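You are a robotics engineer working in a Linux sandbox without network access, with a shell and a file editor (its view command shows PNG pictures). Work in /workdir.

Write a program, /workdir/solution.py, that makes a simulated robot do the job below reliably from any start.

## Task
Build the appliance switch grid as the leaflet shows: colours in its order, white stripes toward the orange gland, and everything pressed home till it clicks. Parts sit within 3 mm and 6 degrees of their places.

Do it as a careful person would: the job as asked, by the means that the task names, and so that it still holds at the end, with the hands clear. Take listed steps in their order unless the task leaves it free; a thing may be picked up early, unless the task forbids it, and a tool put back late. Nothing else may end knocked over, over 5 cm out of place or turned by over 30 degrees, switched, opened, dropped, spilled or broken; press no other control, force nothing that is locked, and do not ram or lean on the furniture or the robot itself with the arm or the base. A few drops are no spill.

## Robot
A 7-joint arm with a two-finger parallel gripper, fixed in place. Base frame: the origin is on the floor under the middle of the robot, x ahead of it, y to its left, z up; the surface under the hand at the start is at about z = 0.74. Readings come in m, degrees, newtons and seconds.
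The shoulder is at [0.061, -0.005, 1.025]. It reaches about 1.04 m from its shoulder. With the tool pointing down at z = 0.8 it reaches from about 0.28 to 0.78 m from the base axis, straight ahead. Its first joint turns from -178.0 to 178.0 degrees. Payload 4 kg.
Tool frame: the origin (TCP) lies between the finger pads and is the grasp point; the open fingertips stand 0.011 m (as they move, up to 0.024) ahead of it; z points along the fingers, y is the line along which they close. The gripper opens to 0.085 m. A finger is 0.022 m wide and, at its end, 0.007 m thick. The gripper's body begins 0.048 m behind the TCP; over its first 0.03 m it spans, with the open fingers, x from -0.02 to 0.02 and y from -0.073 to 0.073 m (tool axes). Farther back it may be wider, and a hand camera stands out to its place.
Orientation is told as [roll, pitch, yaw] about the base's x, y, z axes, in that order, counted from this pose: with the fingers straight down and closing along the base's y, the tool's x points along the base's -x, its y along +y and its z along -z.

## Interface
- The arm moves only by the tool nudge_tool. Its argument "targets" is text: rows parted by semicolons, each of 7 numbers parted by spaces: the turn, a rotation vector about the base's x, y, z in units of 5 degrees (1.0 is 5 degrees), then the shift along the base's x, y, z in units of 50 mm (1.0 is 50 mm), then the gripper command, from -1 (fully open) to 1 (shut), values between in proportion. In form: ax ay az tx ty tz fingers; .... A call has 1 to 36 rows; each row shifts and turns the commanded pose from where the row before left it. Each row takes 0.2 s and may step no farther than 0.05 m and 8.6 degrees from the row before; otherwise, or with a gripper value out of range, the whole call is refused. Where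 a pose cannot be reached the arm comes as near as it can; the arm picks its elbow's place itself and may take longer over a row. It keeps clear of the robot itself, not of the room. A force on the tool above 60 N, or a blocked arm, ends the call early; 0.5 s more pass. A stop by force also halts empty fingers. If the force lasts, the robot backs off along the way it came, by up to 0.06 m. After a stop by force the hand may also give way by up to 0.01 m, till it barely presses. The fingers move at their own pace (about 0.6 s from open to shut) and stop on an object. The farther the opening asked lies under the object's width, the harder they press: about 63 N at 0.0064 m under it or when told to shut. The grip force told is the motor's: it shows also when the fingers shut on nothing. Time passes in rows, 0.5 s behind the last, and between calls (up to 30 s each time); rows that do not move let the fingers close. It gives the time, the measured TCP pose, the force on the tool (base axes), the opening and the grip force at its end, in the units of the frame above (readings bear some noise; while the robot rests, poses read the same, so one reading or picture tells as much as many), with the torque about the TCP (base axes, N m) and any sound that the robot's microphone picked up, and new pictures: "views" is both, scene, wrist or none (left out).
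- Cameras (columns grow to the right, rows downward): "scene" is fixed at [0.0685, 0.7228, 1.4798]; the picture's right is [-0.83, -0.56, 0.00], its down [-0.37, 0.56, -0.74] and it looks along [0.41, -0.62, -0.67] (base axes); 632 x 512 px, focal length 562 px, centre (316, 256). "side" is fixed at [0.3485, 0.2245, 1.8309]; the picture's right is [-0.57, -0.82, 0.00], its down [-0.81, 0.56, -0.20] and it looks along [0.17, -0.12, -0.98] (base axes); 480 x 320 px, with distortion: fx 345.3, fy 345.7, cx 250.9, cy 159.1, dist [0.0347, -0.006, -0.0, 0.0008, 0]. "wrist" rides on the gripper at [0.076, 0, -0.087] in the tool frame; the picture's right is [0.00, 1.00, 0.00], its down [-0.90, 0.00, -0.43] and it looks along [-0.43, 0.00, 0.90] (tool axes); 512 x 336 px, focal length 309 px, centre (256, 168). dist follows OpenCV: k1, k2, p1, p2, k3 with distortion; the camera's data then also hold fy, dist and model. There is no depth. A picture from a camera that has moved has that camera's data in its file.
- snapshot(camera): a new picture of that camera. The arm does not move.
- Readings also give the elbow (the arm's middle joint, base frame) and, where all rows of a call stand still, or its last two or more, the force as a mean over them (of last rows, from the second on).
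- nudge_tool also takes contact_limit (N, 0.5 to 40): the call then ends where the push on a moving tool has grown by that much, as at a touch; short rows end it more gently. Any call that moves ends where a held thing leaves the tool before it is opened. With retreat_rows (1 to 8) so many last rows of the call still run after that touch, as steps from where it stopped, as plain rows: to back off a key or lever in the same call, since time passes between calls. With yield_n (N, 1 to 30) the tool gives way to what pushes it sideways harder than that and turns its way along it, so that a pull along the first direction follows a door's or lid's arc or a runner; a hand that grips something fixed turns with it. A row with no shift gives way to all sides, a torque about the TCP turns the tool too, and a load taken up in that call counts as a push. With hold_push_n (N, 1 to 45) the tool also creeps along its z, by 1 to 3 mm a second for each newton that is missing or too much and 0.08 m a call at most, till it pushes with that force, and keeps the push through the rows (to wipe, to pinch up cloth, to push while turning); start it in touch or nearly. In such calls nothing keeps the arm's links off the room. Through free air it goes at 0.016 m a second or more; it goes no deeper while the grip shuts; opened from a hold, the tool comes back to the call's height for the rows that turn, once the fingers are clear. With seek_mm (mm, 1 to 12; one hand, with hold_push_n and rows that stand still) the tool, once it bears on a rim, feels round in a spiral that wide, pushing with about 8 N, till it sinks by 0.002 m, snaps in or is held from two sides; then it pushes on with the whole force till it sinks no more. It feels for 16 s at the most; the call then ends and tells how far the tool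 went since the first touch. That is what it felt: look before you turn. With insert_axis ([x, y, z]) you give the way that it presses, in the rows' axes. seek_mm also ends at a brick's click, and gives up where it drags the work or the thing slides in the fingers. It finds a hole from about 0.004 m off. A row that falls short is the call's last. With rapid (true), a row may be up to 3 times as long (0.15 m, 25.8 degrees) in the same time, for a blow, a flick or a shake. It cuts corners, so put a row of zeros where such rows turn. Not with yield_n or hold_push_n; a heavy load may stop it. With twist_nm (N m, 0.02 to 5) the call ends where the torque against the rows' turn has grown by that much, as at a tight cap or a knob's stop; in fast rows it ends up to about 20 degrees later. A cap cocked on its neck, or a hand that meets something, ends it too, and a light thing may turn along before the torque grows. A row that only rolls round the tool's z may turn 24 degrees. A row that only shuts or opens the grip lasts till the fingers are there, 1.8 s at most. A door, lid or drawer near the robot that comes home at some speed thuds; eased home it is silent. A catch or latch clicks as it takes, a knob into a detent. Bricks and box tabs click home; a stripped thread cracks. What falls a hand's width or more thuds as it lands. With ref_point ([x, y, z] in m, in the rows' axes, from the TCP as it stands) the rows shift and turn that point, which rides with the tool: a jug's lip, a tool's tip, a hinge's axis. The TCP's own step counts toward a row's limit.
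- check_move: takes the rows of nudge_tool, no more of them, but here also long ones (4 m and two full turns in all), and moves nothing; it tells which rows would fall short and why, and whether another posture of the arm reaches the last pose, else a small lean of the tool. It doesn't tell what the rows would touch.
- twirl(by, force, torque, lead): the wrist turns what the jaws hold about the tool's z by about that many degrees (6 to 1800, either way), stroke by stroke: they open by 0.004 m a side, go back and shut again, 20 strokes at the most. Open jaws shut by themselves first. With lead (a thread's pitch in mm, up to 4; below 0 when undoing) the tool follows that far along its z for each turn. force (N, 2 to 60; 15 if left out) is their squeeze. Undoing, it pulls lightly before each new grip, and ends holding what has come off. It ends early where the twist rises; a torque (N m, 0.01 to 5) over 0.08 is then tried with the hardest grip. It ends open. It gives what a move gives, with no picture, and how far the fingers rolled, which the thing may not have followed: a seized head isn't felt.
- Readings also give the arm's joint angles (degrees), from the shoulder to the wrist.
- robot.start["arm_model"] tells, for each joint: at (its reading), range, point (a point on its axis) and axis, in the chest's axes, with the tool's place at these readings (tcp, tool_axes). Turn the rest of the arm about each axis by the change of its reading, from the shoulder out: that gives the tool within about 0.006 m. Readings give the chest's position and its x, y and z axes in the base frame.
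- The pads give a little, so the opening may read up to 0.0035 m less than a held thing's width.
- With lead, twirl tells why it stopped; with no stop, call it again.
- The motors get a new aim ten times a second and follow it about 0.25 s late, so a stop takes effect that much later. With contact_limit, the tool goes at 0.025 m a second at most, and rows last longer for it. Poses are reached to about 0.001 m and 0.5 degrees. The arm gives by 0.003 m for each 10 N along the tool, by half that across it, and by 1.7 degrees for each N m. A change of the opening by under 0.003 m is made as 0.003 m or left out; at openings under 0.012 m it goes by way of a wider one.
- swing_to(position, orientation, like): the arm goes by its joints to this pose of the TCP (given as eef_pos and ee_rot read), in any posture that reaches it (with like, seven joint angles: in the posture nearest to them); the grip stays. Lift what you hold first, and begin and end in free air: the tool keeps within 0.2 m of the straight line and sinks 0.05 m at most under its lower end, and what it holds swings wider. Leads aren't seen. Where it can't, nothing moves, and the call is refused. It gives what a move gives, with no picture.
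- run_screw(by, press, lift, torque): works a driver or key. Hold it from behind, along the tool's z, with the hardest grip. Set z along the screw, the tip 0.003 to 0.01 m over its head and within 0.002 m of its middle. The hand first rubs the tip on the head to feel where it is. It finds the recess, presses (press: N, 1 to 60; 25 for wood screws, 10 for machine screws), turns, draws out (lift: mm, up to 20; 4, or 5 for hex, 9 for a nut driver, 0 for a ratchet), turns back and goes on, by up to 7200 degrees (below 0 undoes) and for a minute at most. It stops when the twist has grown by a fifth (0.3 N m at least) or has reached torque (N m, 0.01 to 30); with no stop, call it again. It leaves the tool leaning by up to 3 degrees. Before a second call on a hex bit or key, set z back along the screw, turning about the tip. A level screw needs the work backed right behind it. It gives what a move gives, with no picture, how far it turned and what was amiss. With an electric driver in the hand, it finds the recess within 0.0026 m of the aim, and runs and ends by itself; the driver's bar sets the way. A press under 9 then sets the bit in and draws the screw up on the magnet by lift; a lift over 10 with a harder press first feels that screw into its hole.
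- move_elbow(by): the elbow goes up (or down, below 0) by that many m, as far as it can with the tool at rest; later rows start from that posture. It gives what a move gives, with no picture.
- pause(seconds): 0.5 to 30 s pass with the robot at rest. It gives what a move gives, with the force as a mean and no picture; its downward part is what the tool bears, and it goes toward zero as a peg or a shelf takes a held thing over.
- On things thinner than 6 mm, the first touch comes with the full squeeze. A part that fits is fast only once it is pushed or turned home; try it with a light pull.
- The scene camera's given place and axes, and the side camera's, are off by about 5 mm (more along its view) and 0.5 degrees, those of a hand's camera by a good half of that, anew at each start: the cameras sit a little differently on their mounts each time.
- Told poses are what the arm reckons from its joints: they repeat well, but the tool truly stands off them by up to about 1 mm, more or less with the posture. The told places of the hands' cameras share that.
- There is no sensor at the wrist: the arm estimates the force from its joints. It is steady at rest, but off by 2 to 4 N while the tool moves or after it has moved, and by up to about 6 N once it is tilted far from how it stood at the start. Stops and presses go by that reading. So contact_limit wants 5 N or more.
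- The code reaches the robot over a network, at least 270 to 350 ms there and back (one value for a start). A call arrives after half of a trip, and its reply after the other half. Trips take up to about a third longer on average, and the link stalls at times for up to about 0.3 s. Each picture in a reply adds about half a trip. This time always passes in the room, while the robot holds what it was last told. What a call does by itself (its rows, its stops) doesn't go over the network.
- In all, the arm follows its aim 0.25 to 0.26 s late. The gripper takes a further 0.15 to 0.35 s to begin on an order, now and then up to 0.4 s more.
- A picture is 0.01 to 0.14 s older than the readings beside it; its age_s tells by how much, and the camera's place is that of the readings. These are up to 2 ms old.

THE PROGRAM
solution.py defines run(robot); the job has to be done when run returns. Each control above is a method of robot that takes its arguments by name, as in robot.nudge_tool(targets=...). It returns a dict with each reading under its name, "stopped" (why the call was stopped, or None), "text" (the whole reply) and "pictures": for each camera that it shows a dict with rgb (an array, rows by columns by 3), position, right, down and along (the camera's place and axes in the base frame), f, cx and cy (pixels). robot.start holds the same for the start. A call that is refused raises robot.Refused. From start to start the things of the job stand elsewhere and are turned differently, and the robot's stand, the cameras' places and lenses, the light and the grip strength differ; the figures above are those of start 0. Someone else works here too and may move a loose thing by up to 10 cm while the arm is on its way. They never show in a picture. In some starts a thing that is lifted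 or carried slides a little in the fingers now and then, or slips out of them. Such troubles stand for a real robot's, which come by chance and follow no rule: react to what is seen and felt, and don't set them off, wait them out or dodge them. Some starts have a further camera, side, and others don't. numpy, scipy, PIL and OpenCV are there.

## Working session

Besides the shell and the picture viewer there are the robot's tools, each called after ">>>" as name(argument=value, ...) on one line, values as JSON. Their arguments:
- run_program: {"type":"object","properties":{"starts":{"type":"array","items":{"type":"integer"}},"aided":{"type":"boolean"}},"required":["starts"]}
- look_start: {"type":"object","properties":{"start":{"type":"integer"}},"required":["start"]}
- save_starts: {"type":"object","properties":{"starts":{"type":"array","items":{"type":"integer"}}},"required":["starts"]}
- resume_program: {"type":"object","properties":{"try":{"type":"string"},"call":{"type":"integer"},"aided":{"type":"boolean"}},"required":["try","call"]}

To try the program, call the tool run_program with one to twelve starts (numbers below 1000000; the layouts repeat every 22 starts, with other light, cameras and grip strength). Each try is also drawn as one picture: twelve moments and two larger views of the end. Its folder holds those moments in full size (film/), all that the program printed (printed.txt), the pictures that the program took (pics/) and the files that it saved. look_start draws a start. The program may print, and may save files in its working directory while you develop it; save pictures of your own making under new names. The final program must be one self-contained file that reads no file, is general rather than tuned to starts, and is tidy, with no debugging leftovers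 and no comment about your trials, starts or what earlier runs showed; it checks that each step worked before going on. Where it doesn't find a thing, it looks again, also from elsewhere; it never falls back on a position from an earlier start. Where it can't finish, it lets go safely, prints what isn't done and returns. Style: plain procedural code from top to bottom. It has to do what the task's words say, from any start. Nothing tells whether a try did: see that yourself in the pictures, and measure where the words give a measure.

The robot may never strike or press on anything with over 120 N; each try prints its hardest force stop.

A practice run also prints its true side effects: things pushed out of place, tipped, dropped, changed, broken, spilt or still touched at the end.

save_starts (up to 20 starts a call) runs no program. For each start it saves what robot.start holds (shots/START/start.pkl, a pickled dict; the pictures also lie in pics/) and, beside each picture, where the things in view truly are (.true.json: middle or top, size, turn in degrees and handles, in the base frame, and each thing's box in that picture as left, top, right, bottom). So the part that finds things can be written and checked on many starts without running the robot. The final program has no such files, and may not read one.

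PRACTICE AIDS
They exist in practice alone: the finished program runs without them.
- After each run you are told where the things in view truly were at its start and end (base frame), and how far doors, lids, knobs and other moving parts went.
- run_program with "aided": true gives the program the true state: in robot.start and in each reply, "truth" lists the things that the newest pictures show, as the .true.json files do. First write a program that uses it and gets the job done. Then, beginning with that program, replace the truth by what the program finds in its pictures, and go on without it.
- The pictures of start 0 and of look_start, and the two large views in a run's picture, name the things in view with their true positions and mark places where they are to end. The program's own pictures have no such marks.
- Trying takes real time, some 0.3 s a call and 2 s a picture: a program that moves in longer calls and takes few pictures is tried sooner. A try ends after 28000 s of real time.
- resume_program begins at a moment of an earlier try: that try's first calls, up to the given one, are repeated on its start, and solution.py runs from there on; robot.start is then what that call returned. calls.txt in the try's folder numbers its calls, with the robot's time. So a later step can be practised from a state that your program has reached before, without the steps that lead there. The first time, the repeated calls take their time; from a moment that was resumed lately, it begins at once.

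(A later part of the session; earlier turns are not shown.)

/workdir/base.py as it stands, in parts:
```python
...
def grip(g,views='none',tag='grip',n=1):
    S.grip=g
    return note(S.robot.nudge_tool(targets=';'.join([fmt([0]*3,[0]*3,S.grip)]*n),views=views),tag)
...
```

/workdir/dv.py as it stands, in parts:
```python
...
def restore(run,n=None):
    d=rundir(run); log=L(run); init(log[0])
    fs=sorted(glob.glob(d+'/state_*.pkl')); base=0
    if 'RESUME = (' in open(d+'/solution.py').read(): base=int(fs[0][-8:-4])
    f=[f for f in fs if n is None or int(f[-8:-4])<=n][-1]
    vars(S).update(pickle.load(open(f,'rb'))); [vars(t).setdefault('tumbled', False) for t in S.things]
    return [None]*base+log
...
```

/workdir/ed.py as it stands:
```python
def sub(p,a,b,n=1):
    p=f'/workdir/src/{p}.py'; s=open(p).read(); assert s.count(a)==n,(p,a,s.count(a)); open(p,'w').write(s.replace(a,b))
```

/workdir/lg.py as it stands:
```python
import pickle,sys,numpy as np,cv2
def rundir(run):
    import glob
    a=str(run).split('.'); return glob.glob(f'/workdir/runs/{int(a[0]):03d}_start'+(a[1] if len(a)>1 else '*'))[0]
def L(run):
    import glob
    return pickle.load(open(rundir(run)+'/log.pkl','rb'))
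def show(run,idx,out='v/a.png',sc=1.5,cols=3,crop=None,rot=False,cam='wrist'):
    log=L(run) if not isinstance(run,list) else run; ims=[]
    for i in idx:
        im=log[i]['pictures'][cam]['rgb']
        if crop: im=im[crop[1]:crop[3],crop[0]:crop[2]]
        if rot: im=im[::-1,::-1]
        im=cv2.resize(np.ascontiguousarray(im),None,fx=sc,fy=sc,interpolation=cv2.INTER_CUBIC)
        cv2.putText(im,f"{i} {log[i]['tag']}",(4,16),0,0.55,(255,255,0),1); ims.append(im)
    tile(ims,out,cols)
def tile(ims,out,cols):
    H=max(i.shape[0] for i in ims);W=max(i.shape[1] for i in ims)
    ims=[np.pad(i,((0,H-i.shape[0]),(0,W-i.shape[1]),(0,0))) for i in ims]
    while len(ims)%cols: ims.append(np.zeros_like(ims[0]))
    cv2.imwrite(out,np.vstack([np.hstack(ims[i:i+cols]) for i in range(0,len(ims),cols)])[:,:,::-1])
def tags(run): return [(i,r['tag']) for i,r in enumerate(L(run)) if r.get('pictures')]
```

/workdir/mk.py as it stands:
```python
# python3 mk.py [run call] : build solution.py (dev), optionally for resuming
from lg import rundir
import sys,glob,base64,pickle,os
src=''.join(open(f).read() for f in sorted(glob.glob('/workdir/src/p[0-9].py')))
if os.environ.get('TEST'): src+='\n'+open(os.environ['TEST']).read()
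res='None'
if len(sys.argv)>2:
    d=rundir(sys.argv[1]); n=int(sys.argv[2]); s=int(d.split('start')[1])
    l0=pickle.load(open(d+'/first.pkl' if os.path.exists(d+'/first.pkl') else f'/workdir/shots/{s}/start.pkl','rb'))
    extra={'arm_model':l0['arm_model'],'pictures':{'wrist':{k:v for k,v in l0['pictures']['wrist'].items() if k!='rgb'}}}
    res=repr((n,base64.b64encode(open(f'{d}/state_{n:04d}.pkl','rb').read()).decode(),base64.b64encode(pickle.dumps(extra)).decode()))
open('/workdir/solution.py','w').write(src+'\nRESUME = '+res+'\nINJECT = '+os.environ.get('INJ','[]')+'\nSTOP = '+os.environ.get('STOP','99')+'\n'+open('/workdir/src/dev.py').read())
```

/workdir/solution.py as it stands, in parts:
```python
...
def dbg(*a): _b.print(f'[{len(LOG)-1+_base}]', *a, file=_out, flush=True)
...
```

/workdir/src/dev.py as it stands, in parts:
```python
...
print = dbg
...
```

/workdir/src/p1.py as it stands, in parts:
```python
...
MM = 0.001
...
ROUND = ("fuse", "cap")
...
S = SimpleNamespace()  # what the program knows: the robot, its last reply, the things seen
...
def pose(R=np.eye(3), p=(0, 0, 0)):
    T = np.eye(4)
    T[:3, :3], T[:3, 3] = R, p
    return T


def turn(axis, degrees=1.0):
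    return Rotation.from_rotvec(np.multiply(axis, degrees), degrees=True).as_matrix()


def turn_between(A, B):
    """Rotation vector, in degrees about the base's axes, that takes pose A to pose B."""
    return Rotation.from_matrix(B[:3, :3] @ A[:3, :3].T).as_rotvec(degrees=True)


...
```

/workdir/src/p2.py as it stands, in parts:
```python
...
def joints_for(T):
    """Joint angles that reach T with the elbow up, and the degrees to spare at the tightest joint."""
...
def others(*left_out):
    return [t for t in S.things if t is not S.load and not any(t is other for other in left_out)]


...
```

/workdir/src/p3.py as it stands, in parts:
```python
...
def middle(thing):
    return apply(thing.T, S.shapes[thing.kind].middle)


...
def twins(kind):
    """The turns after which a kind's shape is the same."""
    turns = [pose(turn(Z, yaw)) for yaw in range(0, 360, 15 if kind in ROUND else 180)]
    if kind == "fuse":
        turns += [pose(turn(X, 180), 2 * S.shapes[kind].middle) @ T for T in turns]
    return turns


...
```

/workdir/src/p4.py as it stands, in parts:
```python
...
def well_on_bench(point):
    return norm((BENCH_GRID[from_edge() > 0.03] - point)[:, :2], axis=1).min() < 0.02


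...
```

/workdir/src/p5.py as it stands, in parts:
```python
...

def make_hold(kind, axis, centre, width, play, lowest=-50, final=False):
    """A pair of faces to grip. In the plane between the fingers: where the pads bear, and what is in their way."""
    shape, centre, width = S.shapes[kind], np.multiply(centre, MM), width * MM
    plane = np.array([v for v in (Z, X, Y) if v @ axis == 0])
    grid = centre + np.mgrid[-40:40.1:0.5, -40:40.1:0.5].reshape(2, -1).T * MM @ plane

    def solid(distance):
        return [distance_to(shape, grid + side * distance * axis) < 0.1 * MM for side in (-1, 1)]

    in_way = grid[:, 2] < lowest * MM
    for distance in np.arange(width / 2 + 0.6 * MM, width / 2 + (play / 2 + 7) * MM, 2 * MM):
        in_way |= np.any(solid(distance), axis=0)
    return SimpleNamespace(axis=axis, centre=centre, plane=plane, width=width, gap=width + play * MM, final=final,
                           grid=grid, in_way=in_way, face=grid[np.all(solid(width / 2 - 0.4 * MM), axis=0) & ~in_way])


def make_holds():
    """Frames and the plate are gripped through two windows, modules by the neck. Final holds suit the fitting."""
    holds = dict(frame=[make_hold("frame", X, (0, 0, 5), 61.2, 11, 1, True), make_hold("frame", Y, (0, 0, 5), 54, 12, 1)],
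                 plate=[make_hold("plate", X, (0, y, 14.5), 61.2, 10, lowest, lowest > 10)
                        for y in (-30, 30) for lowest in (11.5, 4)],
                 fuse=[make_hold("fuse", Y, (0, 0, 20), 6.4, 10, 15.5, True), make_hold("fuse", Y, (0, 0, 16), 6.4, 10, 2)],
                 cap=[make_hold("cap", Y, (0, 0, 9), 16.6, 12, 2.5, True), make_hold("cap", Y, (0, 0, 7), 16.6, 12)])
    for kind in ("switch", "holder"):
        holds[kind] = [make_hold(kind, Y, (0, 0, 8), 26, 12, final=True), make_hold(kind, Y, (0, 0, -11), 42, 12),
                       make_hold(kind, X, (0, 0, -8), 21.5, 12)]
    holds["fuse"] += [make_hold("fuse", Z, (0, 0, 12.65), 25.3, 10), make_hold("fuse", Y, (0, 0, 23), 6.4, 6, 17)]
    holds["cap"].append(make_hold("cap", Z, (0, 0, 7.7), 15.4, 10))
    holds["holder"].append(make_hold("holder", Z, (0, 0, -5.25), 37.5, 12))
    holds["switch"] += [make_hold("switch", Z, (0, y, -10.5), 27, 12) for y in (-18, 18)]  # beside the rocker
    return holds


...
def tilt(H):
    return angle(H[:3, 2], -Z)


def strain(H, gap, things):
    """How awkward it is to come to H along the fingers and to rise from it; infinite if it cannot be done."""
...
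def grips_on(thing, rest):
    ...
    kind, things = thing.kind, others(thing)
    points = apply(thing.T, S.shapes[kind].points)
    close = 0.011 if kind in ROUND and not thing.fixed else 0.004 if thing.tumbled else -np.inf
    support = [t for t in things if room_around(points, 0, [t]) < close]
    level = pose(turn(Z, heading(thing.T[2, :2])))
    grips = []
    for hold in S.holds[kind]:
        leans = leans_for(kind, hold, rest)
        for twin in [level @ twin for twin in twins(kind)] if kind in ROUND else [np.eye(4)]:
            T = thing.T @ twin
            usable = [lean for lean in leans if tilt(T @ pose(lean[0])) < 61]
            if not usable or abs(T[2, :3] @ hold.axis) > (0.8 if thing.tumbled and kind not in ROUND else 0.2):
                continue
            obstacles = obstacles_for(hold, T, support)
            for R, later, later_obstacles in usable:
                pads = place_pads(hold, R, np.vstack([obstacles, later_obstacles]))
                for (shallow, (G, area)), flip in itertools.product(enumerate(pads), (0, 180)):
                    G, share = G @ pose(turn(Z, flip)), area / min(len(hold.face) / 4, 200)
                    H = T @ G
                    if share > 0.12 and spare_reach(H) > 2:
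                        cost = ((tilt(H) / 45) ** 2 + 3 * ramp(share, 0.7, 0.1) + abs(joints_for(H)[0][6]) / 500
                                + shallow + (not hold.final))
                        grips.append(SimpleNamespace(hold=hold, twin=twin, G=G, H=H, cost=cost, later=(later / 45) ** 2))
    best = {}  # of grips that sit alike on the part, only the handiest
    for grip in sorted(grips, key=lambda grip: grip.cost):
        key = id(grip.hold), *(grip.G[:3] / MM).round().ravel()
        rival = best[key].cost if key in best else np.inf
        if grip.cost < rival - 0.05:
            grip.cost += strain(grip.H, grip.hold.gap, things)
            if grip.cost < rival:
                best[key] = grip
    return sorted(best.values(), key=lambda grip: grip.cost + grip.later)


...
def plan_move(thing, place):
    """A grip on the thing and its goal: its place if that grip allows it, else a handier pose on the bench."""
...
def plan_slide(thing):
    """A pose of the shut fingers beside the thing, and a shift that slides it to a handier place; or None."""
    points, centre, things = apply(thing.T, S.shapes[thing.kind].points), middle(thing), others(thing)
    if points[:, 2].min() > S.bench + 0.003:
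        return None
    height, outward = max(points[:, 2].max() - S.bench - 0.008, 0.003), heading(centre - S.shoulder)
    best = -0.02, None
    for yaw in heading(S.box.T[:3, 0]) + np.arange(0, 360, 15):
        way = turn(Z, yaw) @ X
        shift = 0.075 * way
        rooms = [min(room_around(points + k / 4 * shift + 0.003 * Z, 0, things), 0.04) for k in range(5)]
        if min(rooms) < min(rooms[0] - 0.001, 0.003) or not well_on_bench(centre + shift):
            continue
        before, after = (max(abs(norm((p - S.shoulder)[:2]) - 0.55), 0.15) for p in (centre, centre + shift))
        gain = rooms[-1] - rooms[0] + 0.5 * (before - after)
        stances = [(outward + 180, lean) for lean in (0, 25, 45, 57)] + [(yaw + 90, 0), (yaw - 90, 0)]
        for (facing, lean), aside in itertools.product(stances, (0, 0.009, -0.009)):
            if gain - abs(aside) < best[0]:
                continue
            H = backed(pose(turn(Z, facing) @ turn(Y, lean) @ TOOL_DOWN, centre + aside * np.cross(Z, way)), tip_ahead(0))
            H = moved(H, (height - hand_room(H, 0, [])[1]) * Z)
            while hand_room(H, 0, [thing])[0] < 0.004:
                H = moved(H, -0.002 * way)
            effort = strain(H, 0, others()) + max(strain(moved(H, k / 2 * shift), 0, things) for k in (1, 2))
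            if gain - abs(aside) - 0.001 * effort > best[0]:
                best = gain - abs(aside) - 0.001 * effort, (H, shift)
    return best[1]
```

View /workdir/v/b.png

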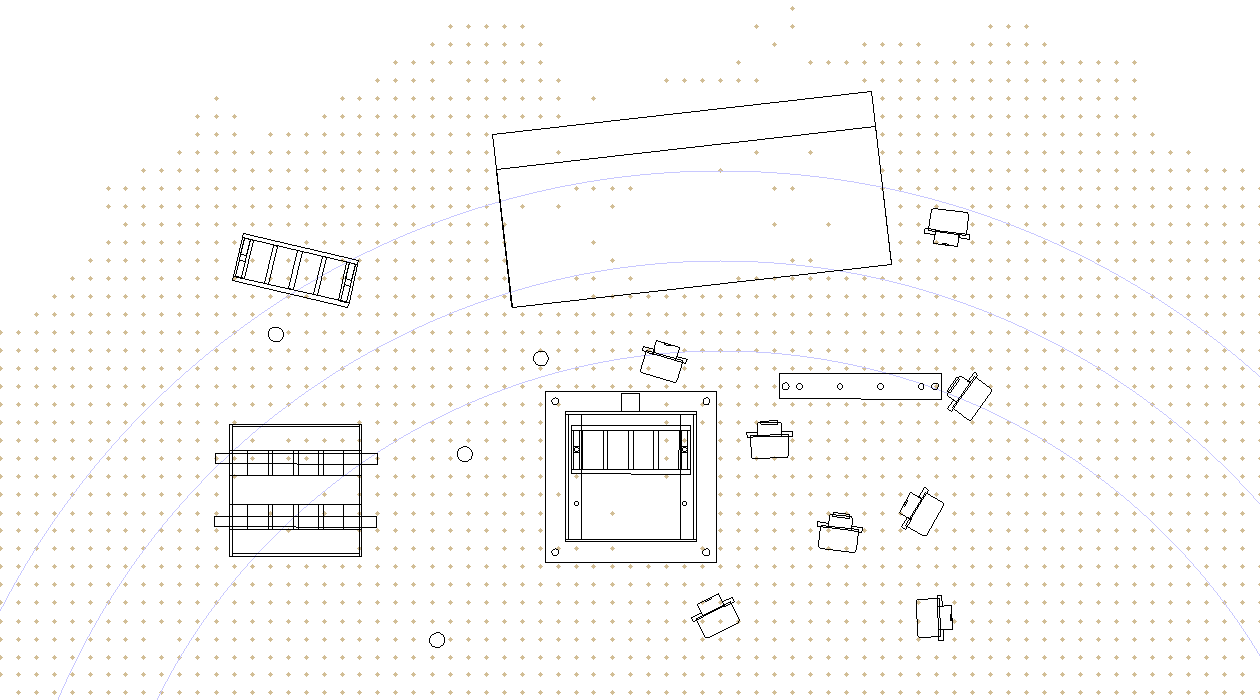

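View /workdir/v/a.png

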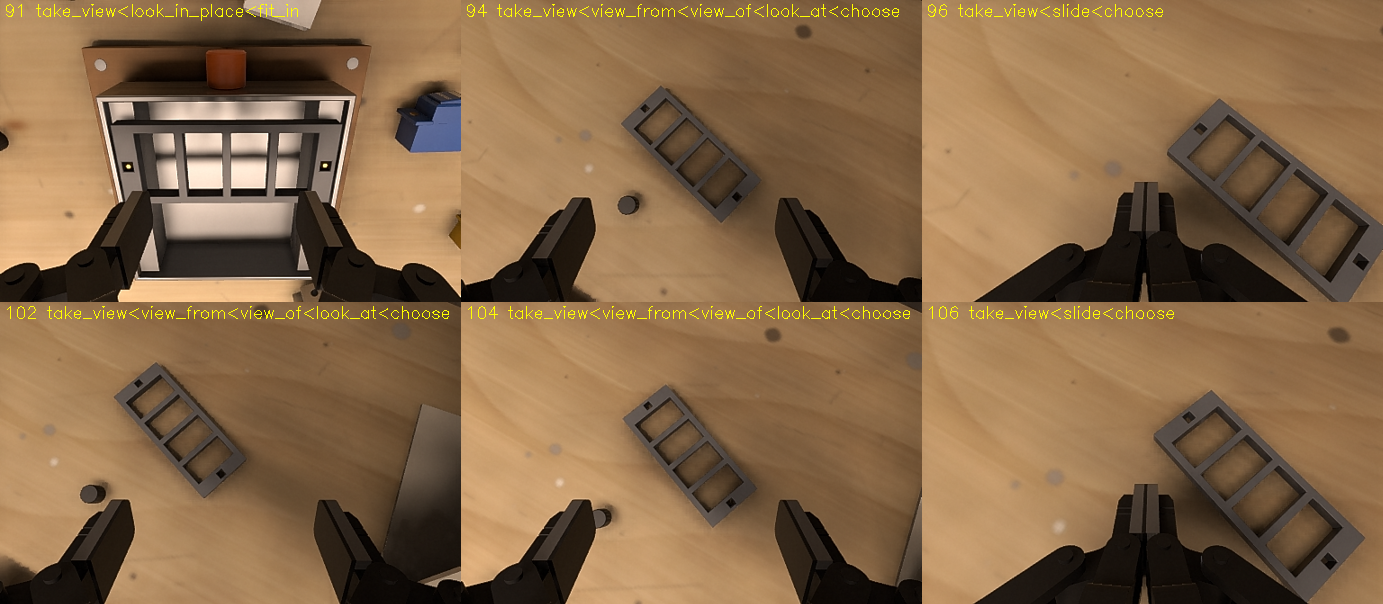

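```bash
cd /workdir && cat t8.py; python3 - <<'E'
from ed import sub
sub('p5','''def make_hold(kind, axis, centre, width, play, lowest=-50, final=False):
    """A pair of faces to grip. In the plane between the fingers: where the pads bear, and what is in their way."""
''','''def make_hold(kind, axis, centre, width, play, lowest=-50, final=False, skews=(0,)):
    """A pair of faces to grip. In the plane between the fingers: where the pads bear, and what is in their way.

    Far out, the hand cannot line up with every part; gripped askew, the part swings into line as the jaws shut.
    """
''')
sub('p5','''                           grid=grid, in_way=in_way, face=grid[np.all(solid(width / 2 - 0.4 * MM), axis=0) & ~in_way])
''','''                           skews=skews, grid=grid, in_way=in_way,
                           face=grid[np.all(solid(width / 2 - 0.4 * MM), axis=0) & ~in_way])
''')
sub('p5','''    holds["fuse"] += [''','''    for kind, z, width in (("frame", 5, 54), ("switch", -13, 42), ("holder", -13, 42)):
        holds[kind].append(make_hold(kind, Y, (0, 0, z), width, 30, skews=(-27, -18, -9, 9, 18, 27)))
    holds["fuse"] += [''')
sub('p5','''        for twin in [level @ twin for twin in twins(kind)] if kind in ROUND else [np.eye(4)]:
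            T = thing.T @ twin
''','''        for twin, skew in itertools.product([level @ T for T in twins(kind)] if kind in ROUND else [np.eye(4)], hold.skews):
            swing = turn(thing.T[2, :3], skew)
            twin = twin @ pose(swing, hold.centre - swing @ hold.centre)
            T = thing.T @ twin
''')
sub('p5','''                                + shallow + (not hold.final))
                        grips.append(SimpleNamespace(hold=hold, twin=twin, G=G, H=H, cost=cost, later=(later / 45) ** 2))
''','''                                + shallow + (not hold.final) + 2 * (skew != 0) + abs(skew) / 20)
                        grips.append(SimpleNamespace(hold=hold, twin=twin, G=G, H=H, cost=cost, later=(later / 45) ** 2,
                                                     avoid=others() if skew else things))
''')
sub('p5','''strain(grip.H, grip.hold.gap, things)
''','''strain(grip.H, grip.hold.gap, grip.avoid)
''')
sub('p5','''        if min(rooms) < min(rooms[0] - 0.001, 0.003) or not well_on_bench(centre + shift):
            continue
        before, after = (max(abs(norm((p - S.shoulder)[:2]) - 0.55), 0.15) for p in (centre, centre + shift))
''','''        before, after = (max(abs(norm((p - S.shoulder)[:2]) - 0.55), 0.15) for p in (centre, centre + shift))
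        if (min(rooms) < min(rooms[0] - 0.001, 0.003) or after > max(before - 0.03, 0.25)
                or not well_on_bench(centre + shift)):
            continue
''')
E
cat > t16.py <<'E'
from dv import *
log=restore('33.101',91)
for t in S.things:
    if not t.fixed and norm(middle(t)[:2])>0.85:
        t0=time.time(); g,goal=plan_move(t,None)
        print(t.kind,middle(t),g and (round(g.hold.width*1000),round(g.hold.gap*1000),round(tilt(g.H)),round(norm(turn_between(np.eye(4),g.twin))),round(g.cost,2),joints_for(g.H),goal[:3,3]),time.time()-t0)
E
python3 t16.py
```

```text
from dv import *
import json
st=pickle.load(open('/workdir/shots/13/start.pkl','rb')); init(st)
if len(sys.argv)>1: S.holds['frame']+= [make_hold("frame", Y, (x, 0, 5), 54, 12, 1) for x in (-52,52)]
for kind,R in (('frame',np.eye(3)),('switch',turn(Y,-85)),('holder',turn(Y,-85)),('cap',np.eye(3))):
  for r in (0.9,0.94,0.97,1.0):
    row=''
    for yaw in range(0,{'frame':180,'cap':1}.get(kind,360),15):
        t=NS(kind,pose(turn(Z,yaw+25),r*turn(Z,25)@X)@resting(kind,R)); t.tumbled=False; S.things=[t]
        ok=any(len([g for g in grips_on(t,rest) if g.cost<np.inf]) for rest in ways_to_rest(kind))
        row+='#' if ok else '.'
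    print(kind,r,row,flush=True)
  if len(sys.argv)>1: break
frame [0.8495 0.4716 0.7442] (54, 84, 50, 18, np.float64(8.8), (array([ 20.9538,  81.3853,   0.    ,  32.6283, -54.0783,  35.5807,  74.9385]), np.float64(18.628305395947024)), array([0.4   , 0.46  , 0.7392])) 0.40833616256713867
cap [0.7783 0.4934 0.7469] (17, 29, 35, 165, np.float64(1.24), (array([ 36.4266,  72.9724,   0.    ,  40.9102,  10.0222,  31.8601, -16.1071]), np.float64(26.86005783931417)), array([0.52  , 0.28  , 0.7392])) 2.9586892127990723
holder [ 0.8968 -0.2532  0.7514] (26, 38, 35, 0, np.float64(2.11), (array([-19.7025,  69.4968,   0.    ,  49.3393, -15.1229,  27.5932,  23.4812]), np.float64(22.593179788201)), array([ 0.6   , -0.34  ,  0.7632])) 0.24660420417785645
```

```bash
cd /workdir && python3 t8.py; STOP=1 python3 mk.py 33.101 91
```

```text
frame 0.9 ############
frame 0.94 ############
frame 0.97 ############
frame 1.0 ############
switch 0.9 ########################
switch 0.94 ########################
switch 0.97 ###.#################.##
switch 1.0 ###.#################.##
holder 0.9 ########################
holder 0.94 ########################
holder 0.97 ###.#################.##
holder 1.0 ###..###############..##Traceback (most recent call last):
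  File "/workdir/t8.py", line 10, in <module>
    ok=any(len([g for g in grips_on(t,rest) if g.cost<np.inf]) for rest in ways_to_rest(kind))
  File "/workdir/t8.py", line 10, in <genexpr>
    ok=any(len([g for g in grips_on(t,rest) if g.cost<np.inf]) for rest in ways_to_rest(kind))
                           ~~~~~~~~^^^^^^^^
  File "/workdir/src/p5.py", line 129, in grips_on
    close = 0.011 if kind in ROUND and not thing.fixed else 0.004 if thing.tumbled else -np.inf
                                           ^^^^^^^^^^^
AttributeError: 'types.SimpleNamespace' object has no attribute 'fixed'
```

>>> resume_program(try="033_start101", call=91)

```text
start 101: the program ran to its end; ended at 284 s after 42 calls; force stops 0; side effects: none; picture: runs/035_start101/film.png
truly, at the start (base frame, m): black fuse middle [0.72, -0.087, 0.753], turned -90.0 degrees; grid frame middle [0.369, 0.212, 0.745], turned -91.0 degrees; grid frame middle [0.85, 0.473, 0.745], turned 77.0 degrees; washer switch middle [0.711, -0.272, 0.752], turned -126.0 degrees; fridge switch middle [0.663, -0.054, 0.752], turned -179.0 degrees; hood switch middle [0.559, -0.132, 0.752], turned 173.0 degrees; hob switch middle [0.583, -0.22, 0.752], turned -121.0 degrees; fuse holder middle [0.467, 0.007, 0.752], turned -153.0 degrees; fuse holder middle [0.748, 0.065, 0.752], turned 164.0 degrees; fuse holder middle [0.896, -0.252, 0.752], turned -7.0 degrees; fuse holder middle [0.463, -0.238, 0.752], turned 92.0 degrees; fuse cap middle [0.779, 0.495, 0.748], turned -162.0 degrees; fuse cap middle [0.751, 0.2, 0.748], turned 10.0 degrees; fuse cap middle [0.645, 0.284, 0.748], turned -19.0 degrees; fuse cap middle [0.438, 0.315, 0.748], turned -25.0 degrees; cover plate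 middle [0.605, 0.472, 0.773], turned -90.0 degrees
truly, at the end (base frame, m): grid frame middle [0.65, 0.1, 0.791], turned -90.0 degrees; grid frame middle [0.59, 0.1, 0.791], turned -90.0 degrees; washer switch middle [0.711, -0.272, 0.752], turned -126.0 degrees; fridge switch middle [0.663, -0.054, 0.752], turned -179.0 degrees; hood switch middle [0.559, -0.132, 0.752], turned 173.0 degrees; hob switch middle [0.583, -0.22, 0.752], turned -121.0 degrees; fuse holder middle [0.467, 0.007, 0.752], turned -153.0 degrees; fuse holder middle [0.748, 0.065, 0.752], turned 164.0 degrees; fuse holder middle [0.896, -0.252, 0.752], turned -7.0 degrees; fuse holder middle [0.463, -0.238, 0.752], turned 92.0 degrees; fuse cap middle [0.779, 0.495, 0.748], turned -162.0 degrees; fuse cap middle [0.751, 0.2, 0.748], turned 10.0 degrees; fuse cap middle [0.645, 0.284, 0.748], turned -19.0 degrees; fuse cap middle [0.438, 0.315, 0.748], turned -25.0 degrees; cover plate middle [0.605, 0.472, 0.773], turned -90.0 degrees; leaflet middle [0.927, 0.032, 0.873], turned -84.0 degrees
```

```bash
cd /workdir && cut -c1-200 runs/035_start101/out.txt | grep -v push | head -40; sed -i 's/t.tumbled=False;/t.tumbled=t.fixed=False;/' t8.py
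```

```text
[91] ===== 20 frame grey clock 191.9
[94] grey frame [0.85 0.47 0.74] tilt 0 merit 1.75 grip 54 50 8.85 (array([0.4 , 0.46, 0.74]), 0, 50)
[97] last look 0.88 0.95
[97]   shift [0.66 0.4  0.  ] turn [ 0.   -0.   -0.04]
[100]   miss [-0.08 -0.63  0.1 ] gap 0.0552
[104]   load 0.3 [ 0.06 -0.06 -0.22] [ 0.06  0.63 -0.11]
[106]   down at [0.56 0.79 2.13]
[111] grey frame [0.4  0.46 0.74] tilt 0 merit 1.76 grip 61 0 0.01 final
[113] last look 0.83 0.9
[113]   shift [-0.12 -0.28  0.  ] turn [0.   0.   0.01]
[116]   miss [ 0.9   0.47 -1.01] gap 0.0612
[121]   load 0.75 [-0.27 -0.09  0.68] [ 0.01 -0.15  0.07]
[121]   sight [ 0.14 -0.08  0.3   0.01 -0.01 -0.09] 668
[123]   touch at 0.9 [0.12 0.48]
[129]   eased [-0.6 -0.2 -1.8] [-0.3 -0.4 -1.2]
[132]   sight [ 0.27 -0.2   0.   -0.01  0.02 -0.06] 954
[132]   seated 0.83 [ 0.02 -0.05  0.32] [ 0.03  0.29 -0.11]
[132] The switch grid is built.
[133] real time 108 in calls 101 pictures 8
```

```bash
cd /workdir && python3 - <<'E'
from ed import sub
sub('p2','''        try:
            S.reply = S.robot.swing_to(position=T[:3, 3].tolist(), orientation=angles.tolist(), like=q.tolist())
        except S.robot.Refused as e:
            dbg("refused", q, e)
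''','''        with contextlib.suppress(S.robot.Refused):
            S.reply = S.robot.swing_to(position=T[:3, 3].tolist(), orientation=angles.tolist(), like=q.tolist())
''')
sub('p4','''    return support > 0.5


def hollowness''','''    return support > 0.58


def hollowness''')
E
grep -h "in rack" runs/03[0-3]*/out.txt | awk '{print $NF}' | sort -n | uniq -c | awk '{printf "%s:%s ",$2,$1}'; echo
cat > final.py <<'E'
# build the final solution.py from the sources
import glob,re
src=''.join(open(f).read() for f in sorted(glob.glob('/workdir/src/p[0-9].py')))
src=''.join(l for l in src.splitlines(True) if not re.match(r'\s*dbg\(',l))
assert 'dbg' not in src
compile(src,'solution.py','exec')
open('/workdir/solution.py','w').write(src); print(len(src.splitlines()),'lines; longest',max(map(len,src.splitlines())))
E
python3 final.py; python3 -m pyflakes solution.py 2>&1 | head; awk 'length>120{c++}END{print c" lines over 120"}' solution.py
INJ="[dict(fuse=0.35,cap=0.2,switch=0.15,holder=0.15,frame=0.15,plate=0.3)]" python3 mk.py
```

```text
0.24:1 0.25:2 0.26:1 0.3:3 0.31:2 0.32:3 0.33:1 0.34:2 0.36:4 0.38:1 0.39:2 0.4:1 0.42:1 0.46:1 0.47:1 0.48:1 0.5:1 0.51:1 0.57:1 0.68:1 0.73:3 0.75:1 0.76:3 0.77:4 0.78:4 0.79:3 0.8:6 0.81:9 0.82:5 0.83:7 0.84:5 0.85:5 0.86:3 0.87:7 0.88:18 0.89:12 0.9:10 0.91:3 0.92:1 
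1997 lines; longest 124
python3.13: No module named pyflakes
8 lines over 120
```

>>> run_program(starts=[57,45,62,55,46,47])

```text
start 57: the program ran to its end; ended at 2054 s after 892 calls; force stops 0; side effects: none; picture: runs/036_start57/film.png
truly, at the start (base frame, m): grid frame middle [0.369, 0.212, 0.745], turned -91.0 degrees; grid frame middle [0.85, 0.472, 0.745], turned 77.0 degrees; washer switch middle [0.711, -0.272, 0.752], turned -126.0 degrees; fridge switch middle [0.663, -0.054, 0.752], turned -179.0 degrees; hood switch middle [0.559, -0.132, 0.752], turned 173.0 degrees; hob switch middle [0.583, -0.22, 0.752], turned -121.0 degrees; fuse holder middle [0.467, 0.006, 0.752], turned -153.0 degrees; fuse holder middle [0.748, 0.065, 0.752], turned 164.0 degrees; fuse holder middle [0.896, -0.252, 0.752], turned -8.0 degrees; fuse holder middle [0.463, -0.238, 0.752], turned 92.0 degrees; fuse cap middle [0.779, 0.494, 0.748], turned -162.0 degrees; fuse cap middle [0.751, 0.2, 0.748], turned 10.0 degrees; fuse cap middle [0.645, 0.284, 0.748], turned -19.0 degrees; fuse cap middle [0.438, 0.315, 0.748], turned -25.0 degrees; cover plate middle [0.605, 0.472, 0.773], turned -90.0 degrees
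truly, at the end (base frame, m): grid frame middle [0.65, 0.1, 0.791], turned -90.0 degrees; grid frame middle [0.59, 0.1, 0.791], turned -90.0 degrees; washer switch middle [0.65, 0.142, 0.793], turned -90.0 degrees; fridge switch middle [0.649, 0.114, 0.793], turned -90.0 degrees; hood switch middle [0.649, 0.086, 0.793], turned -90.0 degrees; hob switch middle [0.649, 0.058, 0.793], turned -90.0 degrees; fuse holder middle [0.59, 0.142, 0.791], turned -90.0 degrees; fuse holder middle [0.589, 0.086, 0.791], turned -90.0 degrees; fuse holder middle [0.589, 0.058, 0.791], turned -90.0 degrees; fuse holder middle [0.589, 0.114, 0.791], turned -90.0 degrees; fuse cap middle [0.779, 0.494, 0.748], turned -162.0 degrees; fuse cap middle [0.751, 0.2, 0.748], turned 10.0 degrees; fuse cap middle [0.645, 0.284, 0.748], turned -19.0 degrees; fuse cap middle [0.438, 0.315, 0.748], turned -25.0 degrees; cover plate middle [0.54, -0.16, 0.748], turned -90.0 degrees

start 45: the program ran to its end; ended at 2311 s after 1039 calls; force stops 0; side effects: none; picture: runs/036_start45/film.png
truly, at the start (base frame, m): grid frame middle [0.476, 0.393, 0.745], turned 149.0 degrees; grid frame middle [0.645, 0.317, 0.745], turned -9.0 degrees; washer switch middle [0.556, -0.211, 0.752], turned -175.0 degrees; fridge switch middle [0.408, 0.007, 0.752], turned 99.0 degrees; hood switch middle [0.551, 0.125, 0.752], turned -11.0 degrees; hob switch middle [0.657, -0.308, 0.752], turned 115.0 degrees; fuse holder middle [0.704, 0.008, 0.752], turned -92.0 degrees; fuse holder middle [0.492, 0.03, 0.752], turned -25.0 degrees; fuse holder middle [0.786, 0.042, 0.752], turned 70.0 degrees; fuse holder middle [0.561, -0.06, 0.752], turned -1.0 degrees; fuse cap middle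 [0.858, 0.473, 0.748], turned -15.0 degrees; fuse cap middle [0.727, 0.389, 0.748], turned -175.0 degrees; fuse cap middle [0.551, 0.264, 0.748], turned 95.0 degrees; fuse cap middle [0.848, 0.578, 0.748], turned -109.0 degrees; cover plate middle [0.655, 0.522, 0.773], turned -90.0 degrees
truly, at the end (base frame, m): grid frame middle [0.7, 0.15, 0.791], turned 90.0 degrees; grid frame middle [0.64, 0.15, 0.791], turned -90.0 degrees; washer switch middle [0.7, 0.192, 0.793], turned -90.0 degrees; fridge switch middle [0.699, 0.164, 0.793], turned -90.0 degrees; hood switch middle [0.699, 0.136, 0.793], turned -90.0 degrees; hob switch middle [0.699, 0.108, 0.793], turned -90.0 degrees; fuse holder middle [0.639, 0.136, 0.791], turned -90.0 degrees; fuse holder middle [0.639, 0.192, 0.791], turned 90.0 degrees; fuse holder middle [0.639, 0.108, 0.791], turned -90.0 degrees; fuse holder middle [0.639, 0.164, 0.791], turned -90.0 degrees; fuse cap middle [0.639, 0.136, 0.817], turned 149.0 degrees; fuse cap middle [0.639, 0.164, 0.817], turned -116.0 degrees; fuse cap middle [0.639, 0.192, 0.817], turned 177.0 degrees; fuse cap middle [0.639, 0.108, 0.817], turned -137.0 degrees; cover plate middle [0.67, 0.15, 0.8], turned -90.0 degrees; leaflet middle [0.968, 0.169, 0.873], turned -79.0 degrees

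start 62: the program ran to its end; ended at 1995 s after 935 calls; force stops 0; side effects: none; picture: runs/036_start62/film.png
truly, at the start (base frame, m): brown fuse middle [0.72, -0.132, 0.753], turned -90.0 degrees; brown fuse middle [0.72, -0.222, 0.753], turned -90.0 degrees; black fuse middle [0.72, -0.087, 0.753], turned -90.0 degrees; red fuse middle [0.72, -0.177, 0.753], turned -90.0 degrees; grid frame middle [0.459, 0.325, 0.745], turned 27.0 degrees; grid frame middle [0.616, 0.3, 0.745], turned 94.0 degrees; washer switch middle [0.77, -0.011, 0.752], turned 17.0 degrees; fridge switch middle [0.443, 0.164, 0.752], turned 10.0 degrees; hood switch middle [0.442, 0.049, 0.752], turned -106.0 degrees; hob switch middle [0.573, -0.217, 0.752], turned 166.0 degrees; fuse holder middle [0.598, -0.127, 0.752], turned 70.0 degrees; fuse holder middle [0.456, -0.035, 0.752], turned -140.0 degrees; fuse holder middle [0.355, -0.248, 0.752], turned -94.0 degrees; fuse holder middle [0.645, -0.273, 0.752], turned 20.0 degrees; fuse cap middle [0.543, 0.236, 0.748], turned -18.0 degrees; fuse cap middle [0.727, 0.411, 0.748], turned 63.0 degrees
truly, at the end (base frame, m): grid frame middle [0.65, 0.1, 0.791], turned -90.0 degrees; grid frame middle [0.59, 0.1, 0.791], turned 90.0 degrees; washer switch middle [0.649, 0.142, 0.793], turned -90.0 degrees; fridge switch middle [0.649, 0.114, 0.793], turned -90.0 degrees; hood switch middle [0.649, 0.086, 0.793], turned -90.0 degrees; hob switch middle [0.649, 0.058, 0.793], turned -90.0 degrees; fuse holder middle [0.59, 0.086, 0.791], turned -90.0 degrees; fuse holder middle [0.589, 0.114, 0.791], turned -90.0 degrees; fuse holder middle [0.589, 0.142, 0.791], turned -90.0 degrees; fuse holder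 middle [0.59, 0.058, 0.791], turned -90.0 degrees; fuse cap middle [0.589, 0.114, 0.817], turned 47.0 degrees; fuse cap middle [0.59, 0.058, 0.817], turned -164.0 degrees; fuse cap middle [0.589, 0.142, 0.817], turned 153.0 degrees; fuse cap middle [0.59, 0.086, 0.817], turned 158.0 degrees; cover plate middle [0.62, 0.1, 0.8], turned -90.0 degrees; leaflet middle [0.935, 0.176, 0.873], turned -95.0 degrees

start 55: the program ran to its end; ended at 1591 s after 753 calls; force stops 0; side effects: none; picture: runs/036_start55/film.png
truly, at the start (base frame, m): brown fuse middle [0.72, 0.068, 0.753], turned -90.0 degrees; brown fuse middle [0.72, -0.022, 0.753], turned -90.0 degrees; black fuse middle [0.72, 0.113, 0.753], turned -90.0 degrees; red fuse middle [0.72, 0.023, 0.753], turned -90.0 degrees; grid frame middle [0.556, 0.512, 0.745], turned -85.0 degrees; grid frame middle [0.667, 0.495, 0.745], turned -85.0 degrees; washer switch middle [0.571, 0.068, 0.752], turned 43.0 degrees; fridge switch middle [0.663, 0.095, 0.752], turned -113.0 degrees; hood switch middle [0.784, 0.041, 0.752], turned 118.0 degrees; hob switch middle [0.657, -0.008, 0.752], turned -48.0 degrees; fuse holder middle [0.56, -0.07, 0.752], turned -73.0 degrees; fuse holder middle [0.487, 0.066, 0.752], turned 10.0 degrees; fuse holder middle [0.483, 0.173, 0.752], turned -44.0 degrees; fuse holder middle [0.703, -0.137, 0.752], turned 170.0 degrees; fuse cap middle [0.806, 0.567, 0.748], turned 85.0 degrees; fuse cap middle [0.594, 0.152, 0.748], turned 2.0 degrees
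truly, at the end (base frame, m): red fuse middle [0.59, 0.258, 0.809], turned 0.0 degrees; grid frame middle [0.65, 0.3, 0.791], turned -90.0 degrees; grid frame middle [0.59, 0.3, 0.791], turned -90.0 degrees; washer switch middle [0.649, 0.342, 0.793], turned -90.0 degrees; fridge switch middle [0.649, 0.314, 0.793], turned -90.0 degrees; hood switch middle [0.649, 0.286, 0.793], turned -90.0 degrees; hob switch middle [0.649, 0.258, 0.793], turned -90.0 degrees; fuse holder middle [0.589, 0.286, 0.791], turned -90.0 degrees; fuse holder middle [0.589, 0.342, 0.791], turned 90.0 degrees; fuse holder middle [0.589, 0.314, 0.791], turned 90.0 degrees; fuse holder middle [0.59, 0.258, 0.791], turned -90.0 degrees; fuse cap middle [0.724, 0.596, 0.748], turned 76.0 degrees; fuse cap middle [0.589, 0.314, 0.817], turned 73.0 degrees; fuse cap middle [0.589, 0.342, 0.817], turned -127.0 degrees; fuse cap middle [0.589, 0.286, 0.817], turned 114.0 degrees; cover plate middle [0.605, 0.672, 0.773], turned -90.0 degrees

start 46: the program ran to its end; ended at 1854 s after 865 calls; force stops 0; side effects: none; picture: runs/036_start46/film.png
truly, at the start (base frame, m): brown fuse middle [0.67, -0.082, 0.753], turned -90.0 degrees; black fuse middle [0.67, -0.037, 0.753], turned -90.0 degrees; grid frame middle [0.373, 0.216, 0.745], turned 26.0 degrees; grid frame middle [0.576, 0.339, 0.745], turned -162.0 degrees; washer switch middle [0.483, -0.076, 0.752], turned -25.0 degrees; fridge switch middle [0.546, -0.248, 0.752], turned -21.0 degrees; hood switch middle [0.378, -0.097, 0.752], turned -48.0 degrees; hob switch middle [0.423, 0.11, 0.752], turned -105.0 degrees; fuse holder middle [0.471, 0.015, 0.752], turned 85.0 degrees; fuse holder middle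 [0.585, -0.061, 0.752], turned -150.0 degrees; fuse holder middle [0.819, -0.169, 0.752], turned 88.0 degrees; fuse holder middle [0.419, -0.275, 0.752], turned -22.0 degrees; fuse cap middle [0.682, 0.4, 0.748], turned -61.0 degrees; fuse cap middle [0.726, 0.075, 0.748], turned -67.0 degrees; fuse cap middle [0.35, 0.374, 0.748], turned -168.0 degrees; fuse cap middle [0.7, 0.182, 0.748], turned 70.0 degrees
truly, at the end (base frame, m): grid frame middle [0.6, 0.15, 0.791], turned -90.0 degrees; grid frame middle [0.54, 0.15, 0.791], turned 90.0 degrees; washer switch middle [0.599, 0.192, 0.793], turned -90.0 degrees; fridge switch middle [0.599, 0.164, 0.793], turned -90.0 degrees; hood switch middle [0.599, 0.136, 0.793], turned -90.0 degrees; hob switch middle [0.599, 0.108, 0.793], turned -90.0 degrees; fuse holder middle [0.539, 0.192, 0.791], turned -90.0 degrees; fuse holder middle [0.539, 0.136, 0.791], turned -90.0 degrees; fuse holder middle [0.539, 0.108, 0.791], turned -90.0 degrees; fuse holder middle [0.539, 0.164, 0.791], turned -90.0 degrees; fuse cap middle [0.539, 0.108, 0.817], turned 7.0 degrees; fuse cap middle [0.539, 0.136, 0.817], turned 28.0 degrees; fuse cap middle [0.539, 0.192, 0.817], turned -124.0 degrees; fuse cap middle [0.539, 0.164, 0.817], turned 151.0 degrees; cover plate middle [0.57, 0.15, 0.8], turned -90.0 degrees; leaflet middle [0.888, 0.124, 0.873], turned -95.0 degrees

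start 47: the program ran to its end; ended at 1790 s after 811 calls; force stops 0; side effects: none; picture: runs/036_start47/film.png
truly, at the start (base frame, m): brown fuse middle [0.67, -0.232, 0.753], turned -90.0 degrees; brown fuse middle [0.67, -0.322, 0.753], turned -90.0 degrees; black fuse middle [0.67, -0.187, 0.753], turned -90.0 degrees; red fuse middle [0.67, -0.277, 0.753], turned -90.0 degrees; grid frame middle [0.486, 0.232, 0.745], turned -81.0 degrees; grid frame middle [0.652, 0.229, 0.745], turned 4.0 degrees; washer switch middle [0.548, -0.472, 0.752], turned -97.0 degrees; fridge switch middle [0.723, -0.339, 0.752], turned 137.0 degrees; hood switch middle [0.537, -0.283, 0.752], turned -56.0 degrees; hob switch middle [0.538, -0.386, 0.752], turned 174.0 degrees; fuse holder middle [0.707, 0.05, 0.752], turned 168.0 degrees; fuse holder middle [0.712, -0.147, 0.752], turned -1.0 degrees; fuse holder middle [0.4, -0.375, 0.752], turned -117.0 degrees; fuse holder middle [0.355, -0.152, 0.752], turned 136.0 degrees; fuse cap middle [0.673, 0.314, 0.748], turned -58.0 degrees; fuse cap middle [0.383, 0.036, 0.748], turned -121.0 degrees
truly, at the end (base frame, m): grid frame middle [0.6, 0.0, 0.791], turned -90.0 degrees; grid frame middle [0.54, 0.0, 0.791], turned -90.0 degrees; washer switch middle [0.599, 0.042, 0.793], turned -90.0 degrees; fridge switch middle [0.6, 0.014, 0.793], turned -90.0 degrees; hood switch middle [0.599, -0.014, 0.793], turned -90.0 degrees; hob switch middle [0.6, -0.042, 0.793], turned -90.0 degrees; fuse holder middle [0.54, -0.014, 0.791], turned -90.0 degrees; fuse holder middle [0.539, -0.042, 0.791], turned 90.0 degrees; fuse holder middle [0.539, 0.014, 0.791], turned -90.0 degrees; fuse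 holder middle [0.539, 0.042, 0.791], turned 90.0 degrees; fuse cap middle [0.539, -0.042, 0.817], turned -159.0 degrees; fuse cap middle [0.539, 0.042, 0.817], turned -31.0 degrees; fuse cap middle [0.539, 0.014, 0.817], turned -61.0 degrees; fuse cap middle [0.54, -0.014, 0.817], turned -137.0 degrees; cover plate middle [0.57, 0.0, 0.8], turned -89.0 degrees; leaflet middle [0.854, 0.032, 0.873], turned -91.0 degrees
```

```bash
cd /workdir && head -1 runs/036_start57/out.txt; ./sm.sh 36.57 470 | cut -c1-1500 | tail -8; echo; head -1 runs/036_start55/out.txt; ./sm.sh 36.55 640 | cut -c1-1500 | tail -8; for s in 45 62 46 47; do echo $s $(grep -c slipped runs/036_start$s/out.txt) $(head -1 runs/036_start$s/out.txt) $(grep -c unwound runs/036_start$s/out.txt); done
```

```text
[0] inject [(2, 'travel', 0.54), (14, 'travel', 0.06)]
 ok
[472] #12 t1022 >brown fuse .72 -0.13 .75 t0 m0 g6 0 .43 final |touch -1.1 ok
[489] #13 t1055 >brown fuse .72 -0.22 .75 t0 m0 g6 5 .49 final |touch -0.8 |seated 0.9 [-0.1 0.4 -1.5 ] [-0.0 -0.0 -0. ]
[509] #14 t1102 >black fuse .72 -0.09 .75 t0 m0 g6 5 .5 final |touch 0.7 ok
[526] #15 t1139 >red fuse .72 -0.18 .75 t0 m0 g6 0 .43 final
[538] The red fuse slipped out of the fingers. |in rack 0.49 |in rack 0.49 |tumbled fuse [0.58 -0.07 0.75] 0.44 0.36 [-0.14 0.07 0.99] |tumbled fuse [0.58 -0.07 0.75] 0.42 0.33 [-0.16 0.07 0.98] |tumbled fuse [0.72 -0.18 0.76] 1.04 0.69 [0.39 -0.18 0.9 ] |tumbled fuse [0.72 -0.18 0.76] 1.04 0.69 [0.39 -0.18 0.9 ] |tumbled fuse [0.66 0.27 0.75] 0.61 0.5 [-0.32 0.31 -0.89] |tumbled fuse [0.66 0.27 0.74] 0.43 0.51 [0.38 0.11 0.92] |tumbled fuse [0.22 0.28 0.74] 0.75 0.42 [-0.01 1. -0.01] |tumbled fuse [0.22 0.2 0.74] 0.81 0.48 [0.04 1. 0.06] |tumbled fuse [0.45 0.62 0.74] 0.52 0.25 [-0. 1. 0.01] |tumbled fuse [0.45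 0.62 0.74] 0.51 0.25 [0.01 1. 0.06] |tumbled fuse [0.81 0.57 0.75] 0.7 0.21 [0.07 -0.04 1. ] |tumbled fuse [0.81 0.57 0.75] 0.7 0.21 [0.07 -0.04 1. ] |tumbled fuse [0.69 0.45 0.74] 0.8 0.52 [-0.01 1. -0.08] |tumbled fuse [0.69 0.45 0.74] 0.77 0.46 [-0.01 0.99 0.15] |tumbled fuse [0.63 0.4 0.75] 0.21 0.71 [-0.27 -0.05 0.96] |tumbled fuse [0.65 0.4 0.75] 0.89 0.65 [-0.03 0. 1. ] |tumbled fuse [0.88 -0.21 0.75] 0.9 0.52 [0.06 -0.01 1. ] |tumbled fuse [0.88 -0.21 0.75] 0.99 0.63 [-0.11 0.14 -0.98] |tumbled fuse [0.45 0.61 0.75] 0.56 0.28 [0.3 -0.31 0.9 ] |tumbled fuse [0.45 0.62 0.75] 0.48 0.37 [0.02 0.03 1. ] |tumbled fuse [0.69 0.5 0.77] 0.83 0.57 [-0.29 0.89 0.34] |tumbled fuse [0.69 0.5 0.77] 0.88 0.6 [-0.43 -0.9 -0.08] |tumbled fuse [0.22 -0.41 0.74] 0.71 0.45 [-0. 1. 0.01] |tumbled fuse [0.22 -0.44 0.74] 0.69 0.42 [0.01 1. 0. ] |tumbled fuse [0.58 -0.07 0.75] 0.59 0
[891] Stopped: a red fuse cannot be gripped. Not fitted: red fuse, black cap, black cap, black cap, black cap, white plate.
[892] real time 1878 in calls 1696 pictures 262

[0] inject [(13, 'travel', 0.52), (18, 'travel', 0.06), (19, 'travel', 0.45)]
 |hollow 1 10 0.04 >black cap .56 .12 .75 t0 m1.76 g17 0 .0 final |touch 1.5 |click@33 ok
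[672] #19 t1467 >black cap .81 .57 .75 t0 m1.67 g17 55 6.74 .56 .12 .74 0 55
[685] The black cap slipped out of the fingers.
[752] Stopped: a black cap cannot be made out. Not fitted: black cap, white plate.
[753] real time 1600 in calls 1481 pictures 182
45 6 [0] inject [(12, 'travel', 0.19), (13, 'travel', 0.38), (14, 'travel', 0.45), (17, 'travel', 0.33)] 3
62 5 [0] inject [(2, 'travel', 0.45), (11, 'travel', 0.2), (12, 'travel', 0.3), (13, 'travel', 0.16), (14, 'travel', 0.26)] 2
46 5 [0] inject [(2, 'travel', 0.48), (12, 'travel', 0.17), (13, 'travel', 0.42), (17, 'travel', 0.28)] 0
47 7 [0] inject [(1, 'travel', 0.27), (4, 'travel', 0.07), (7, 'travel', 0.43), (9, 'travel', 0.42), (14, 'travel', 0.2), (17, 'travel', 0.27)] 0
```

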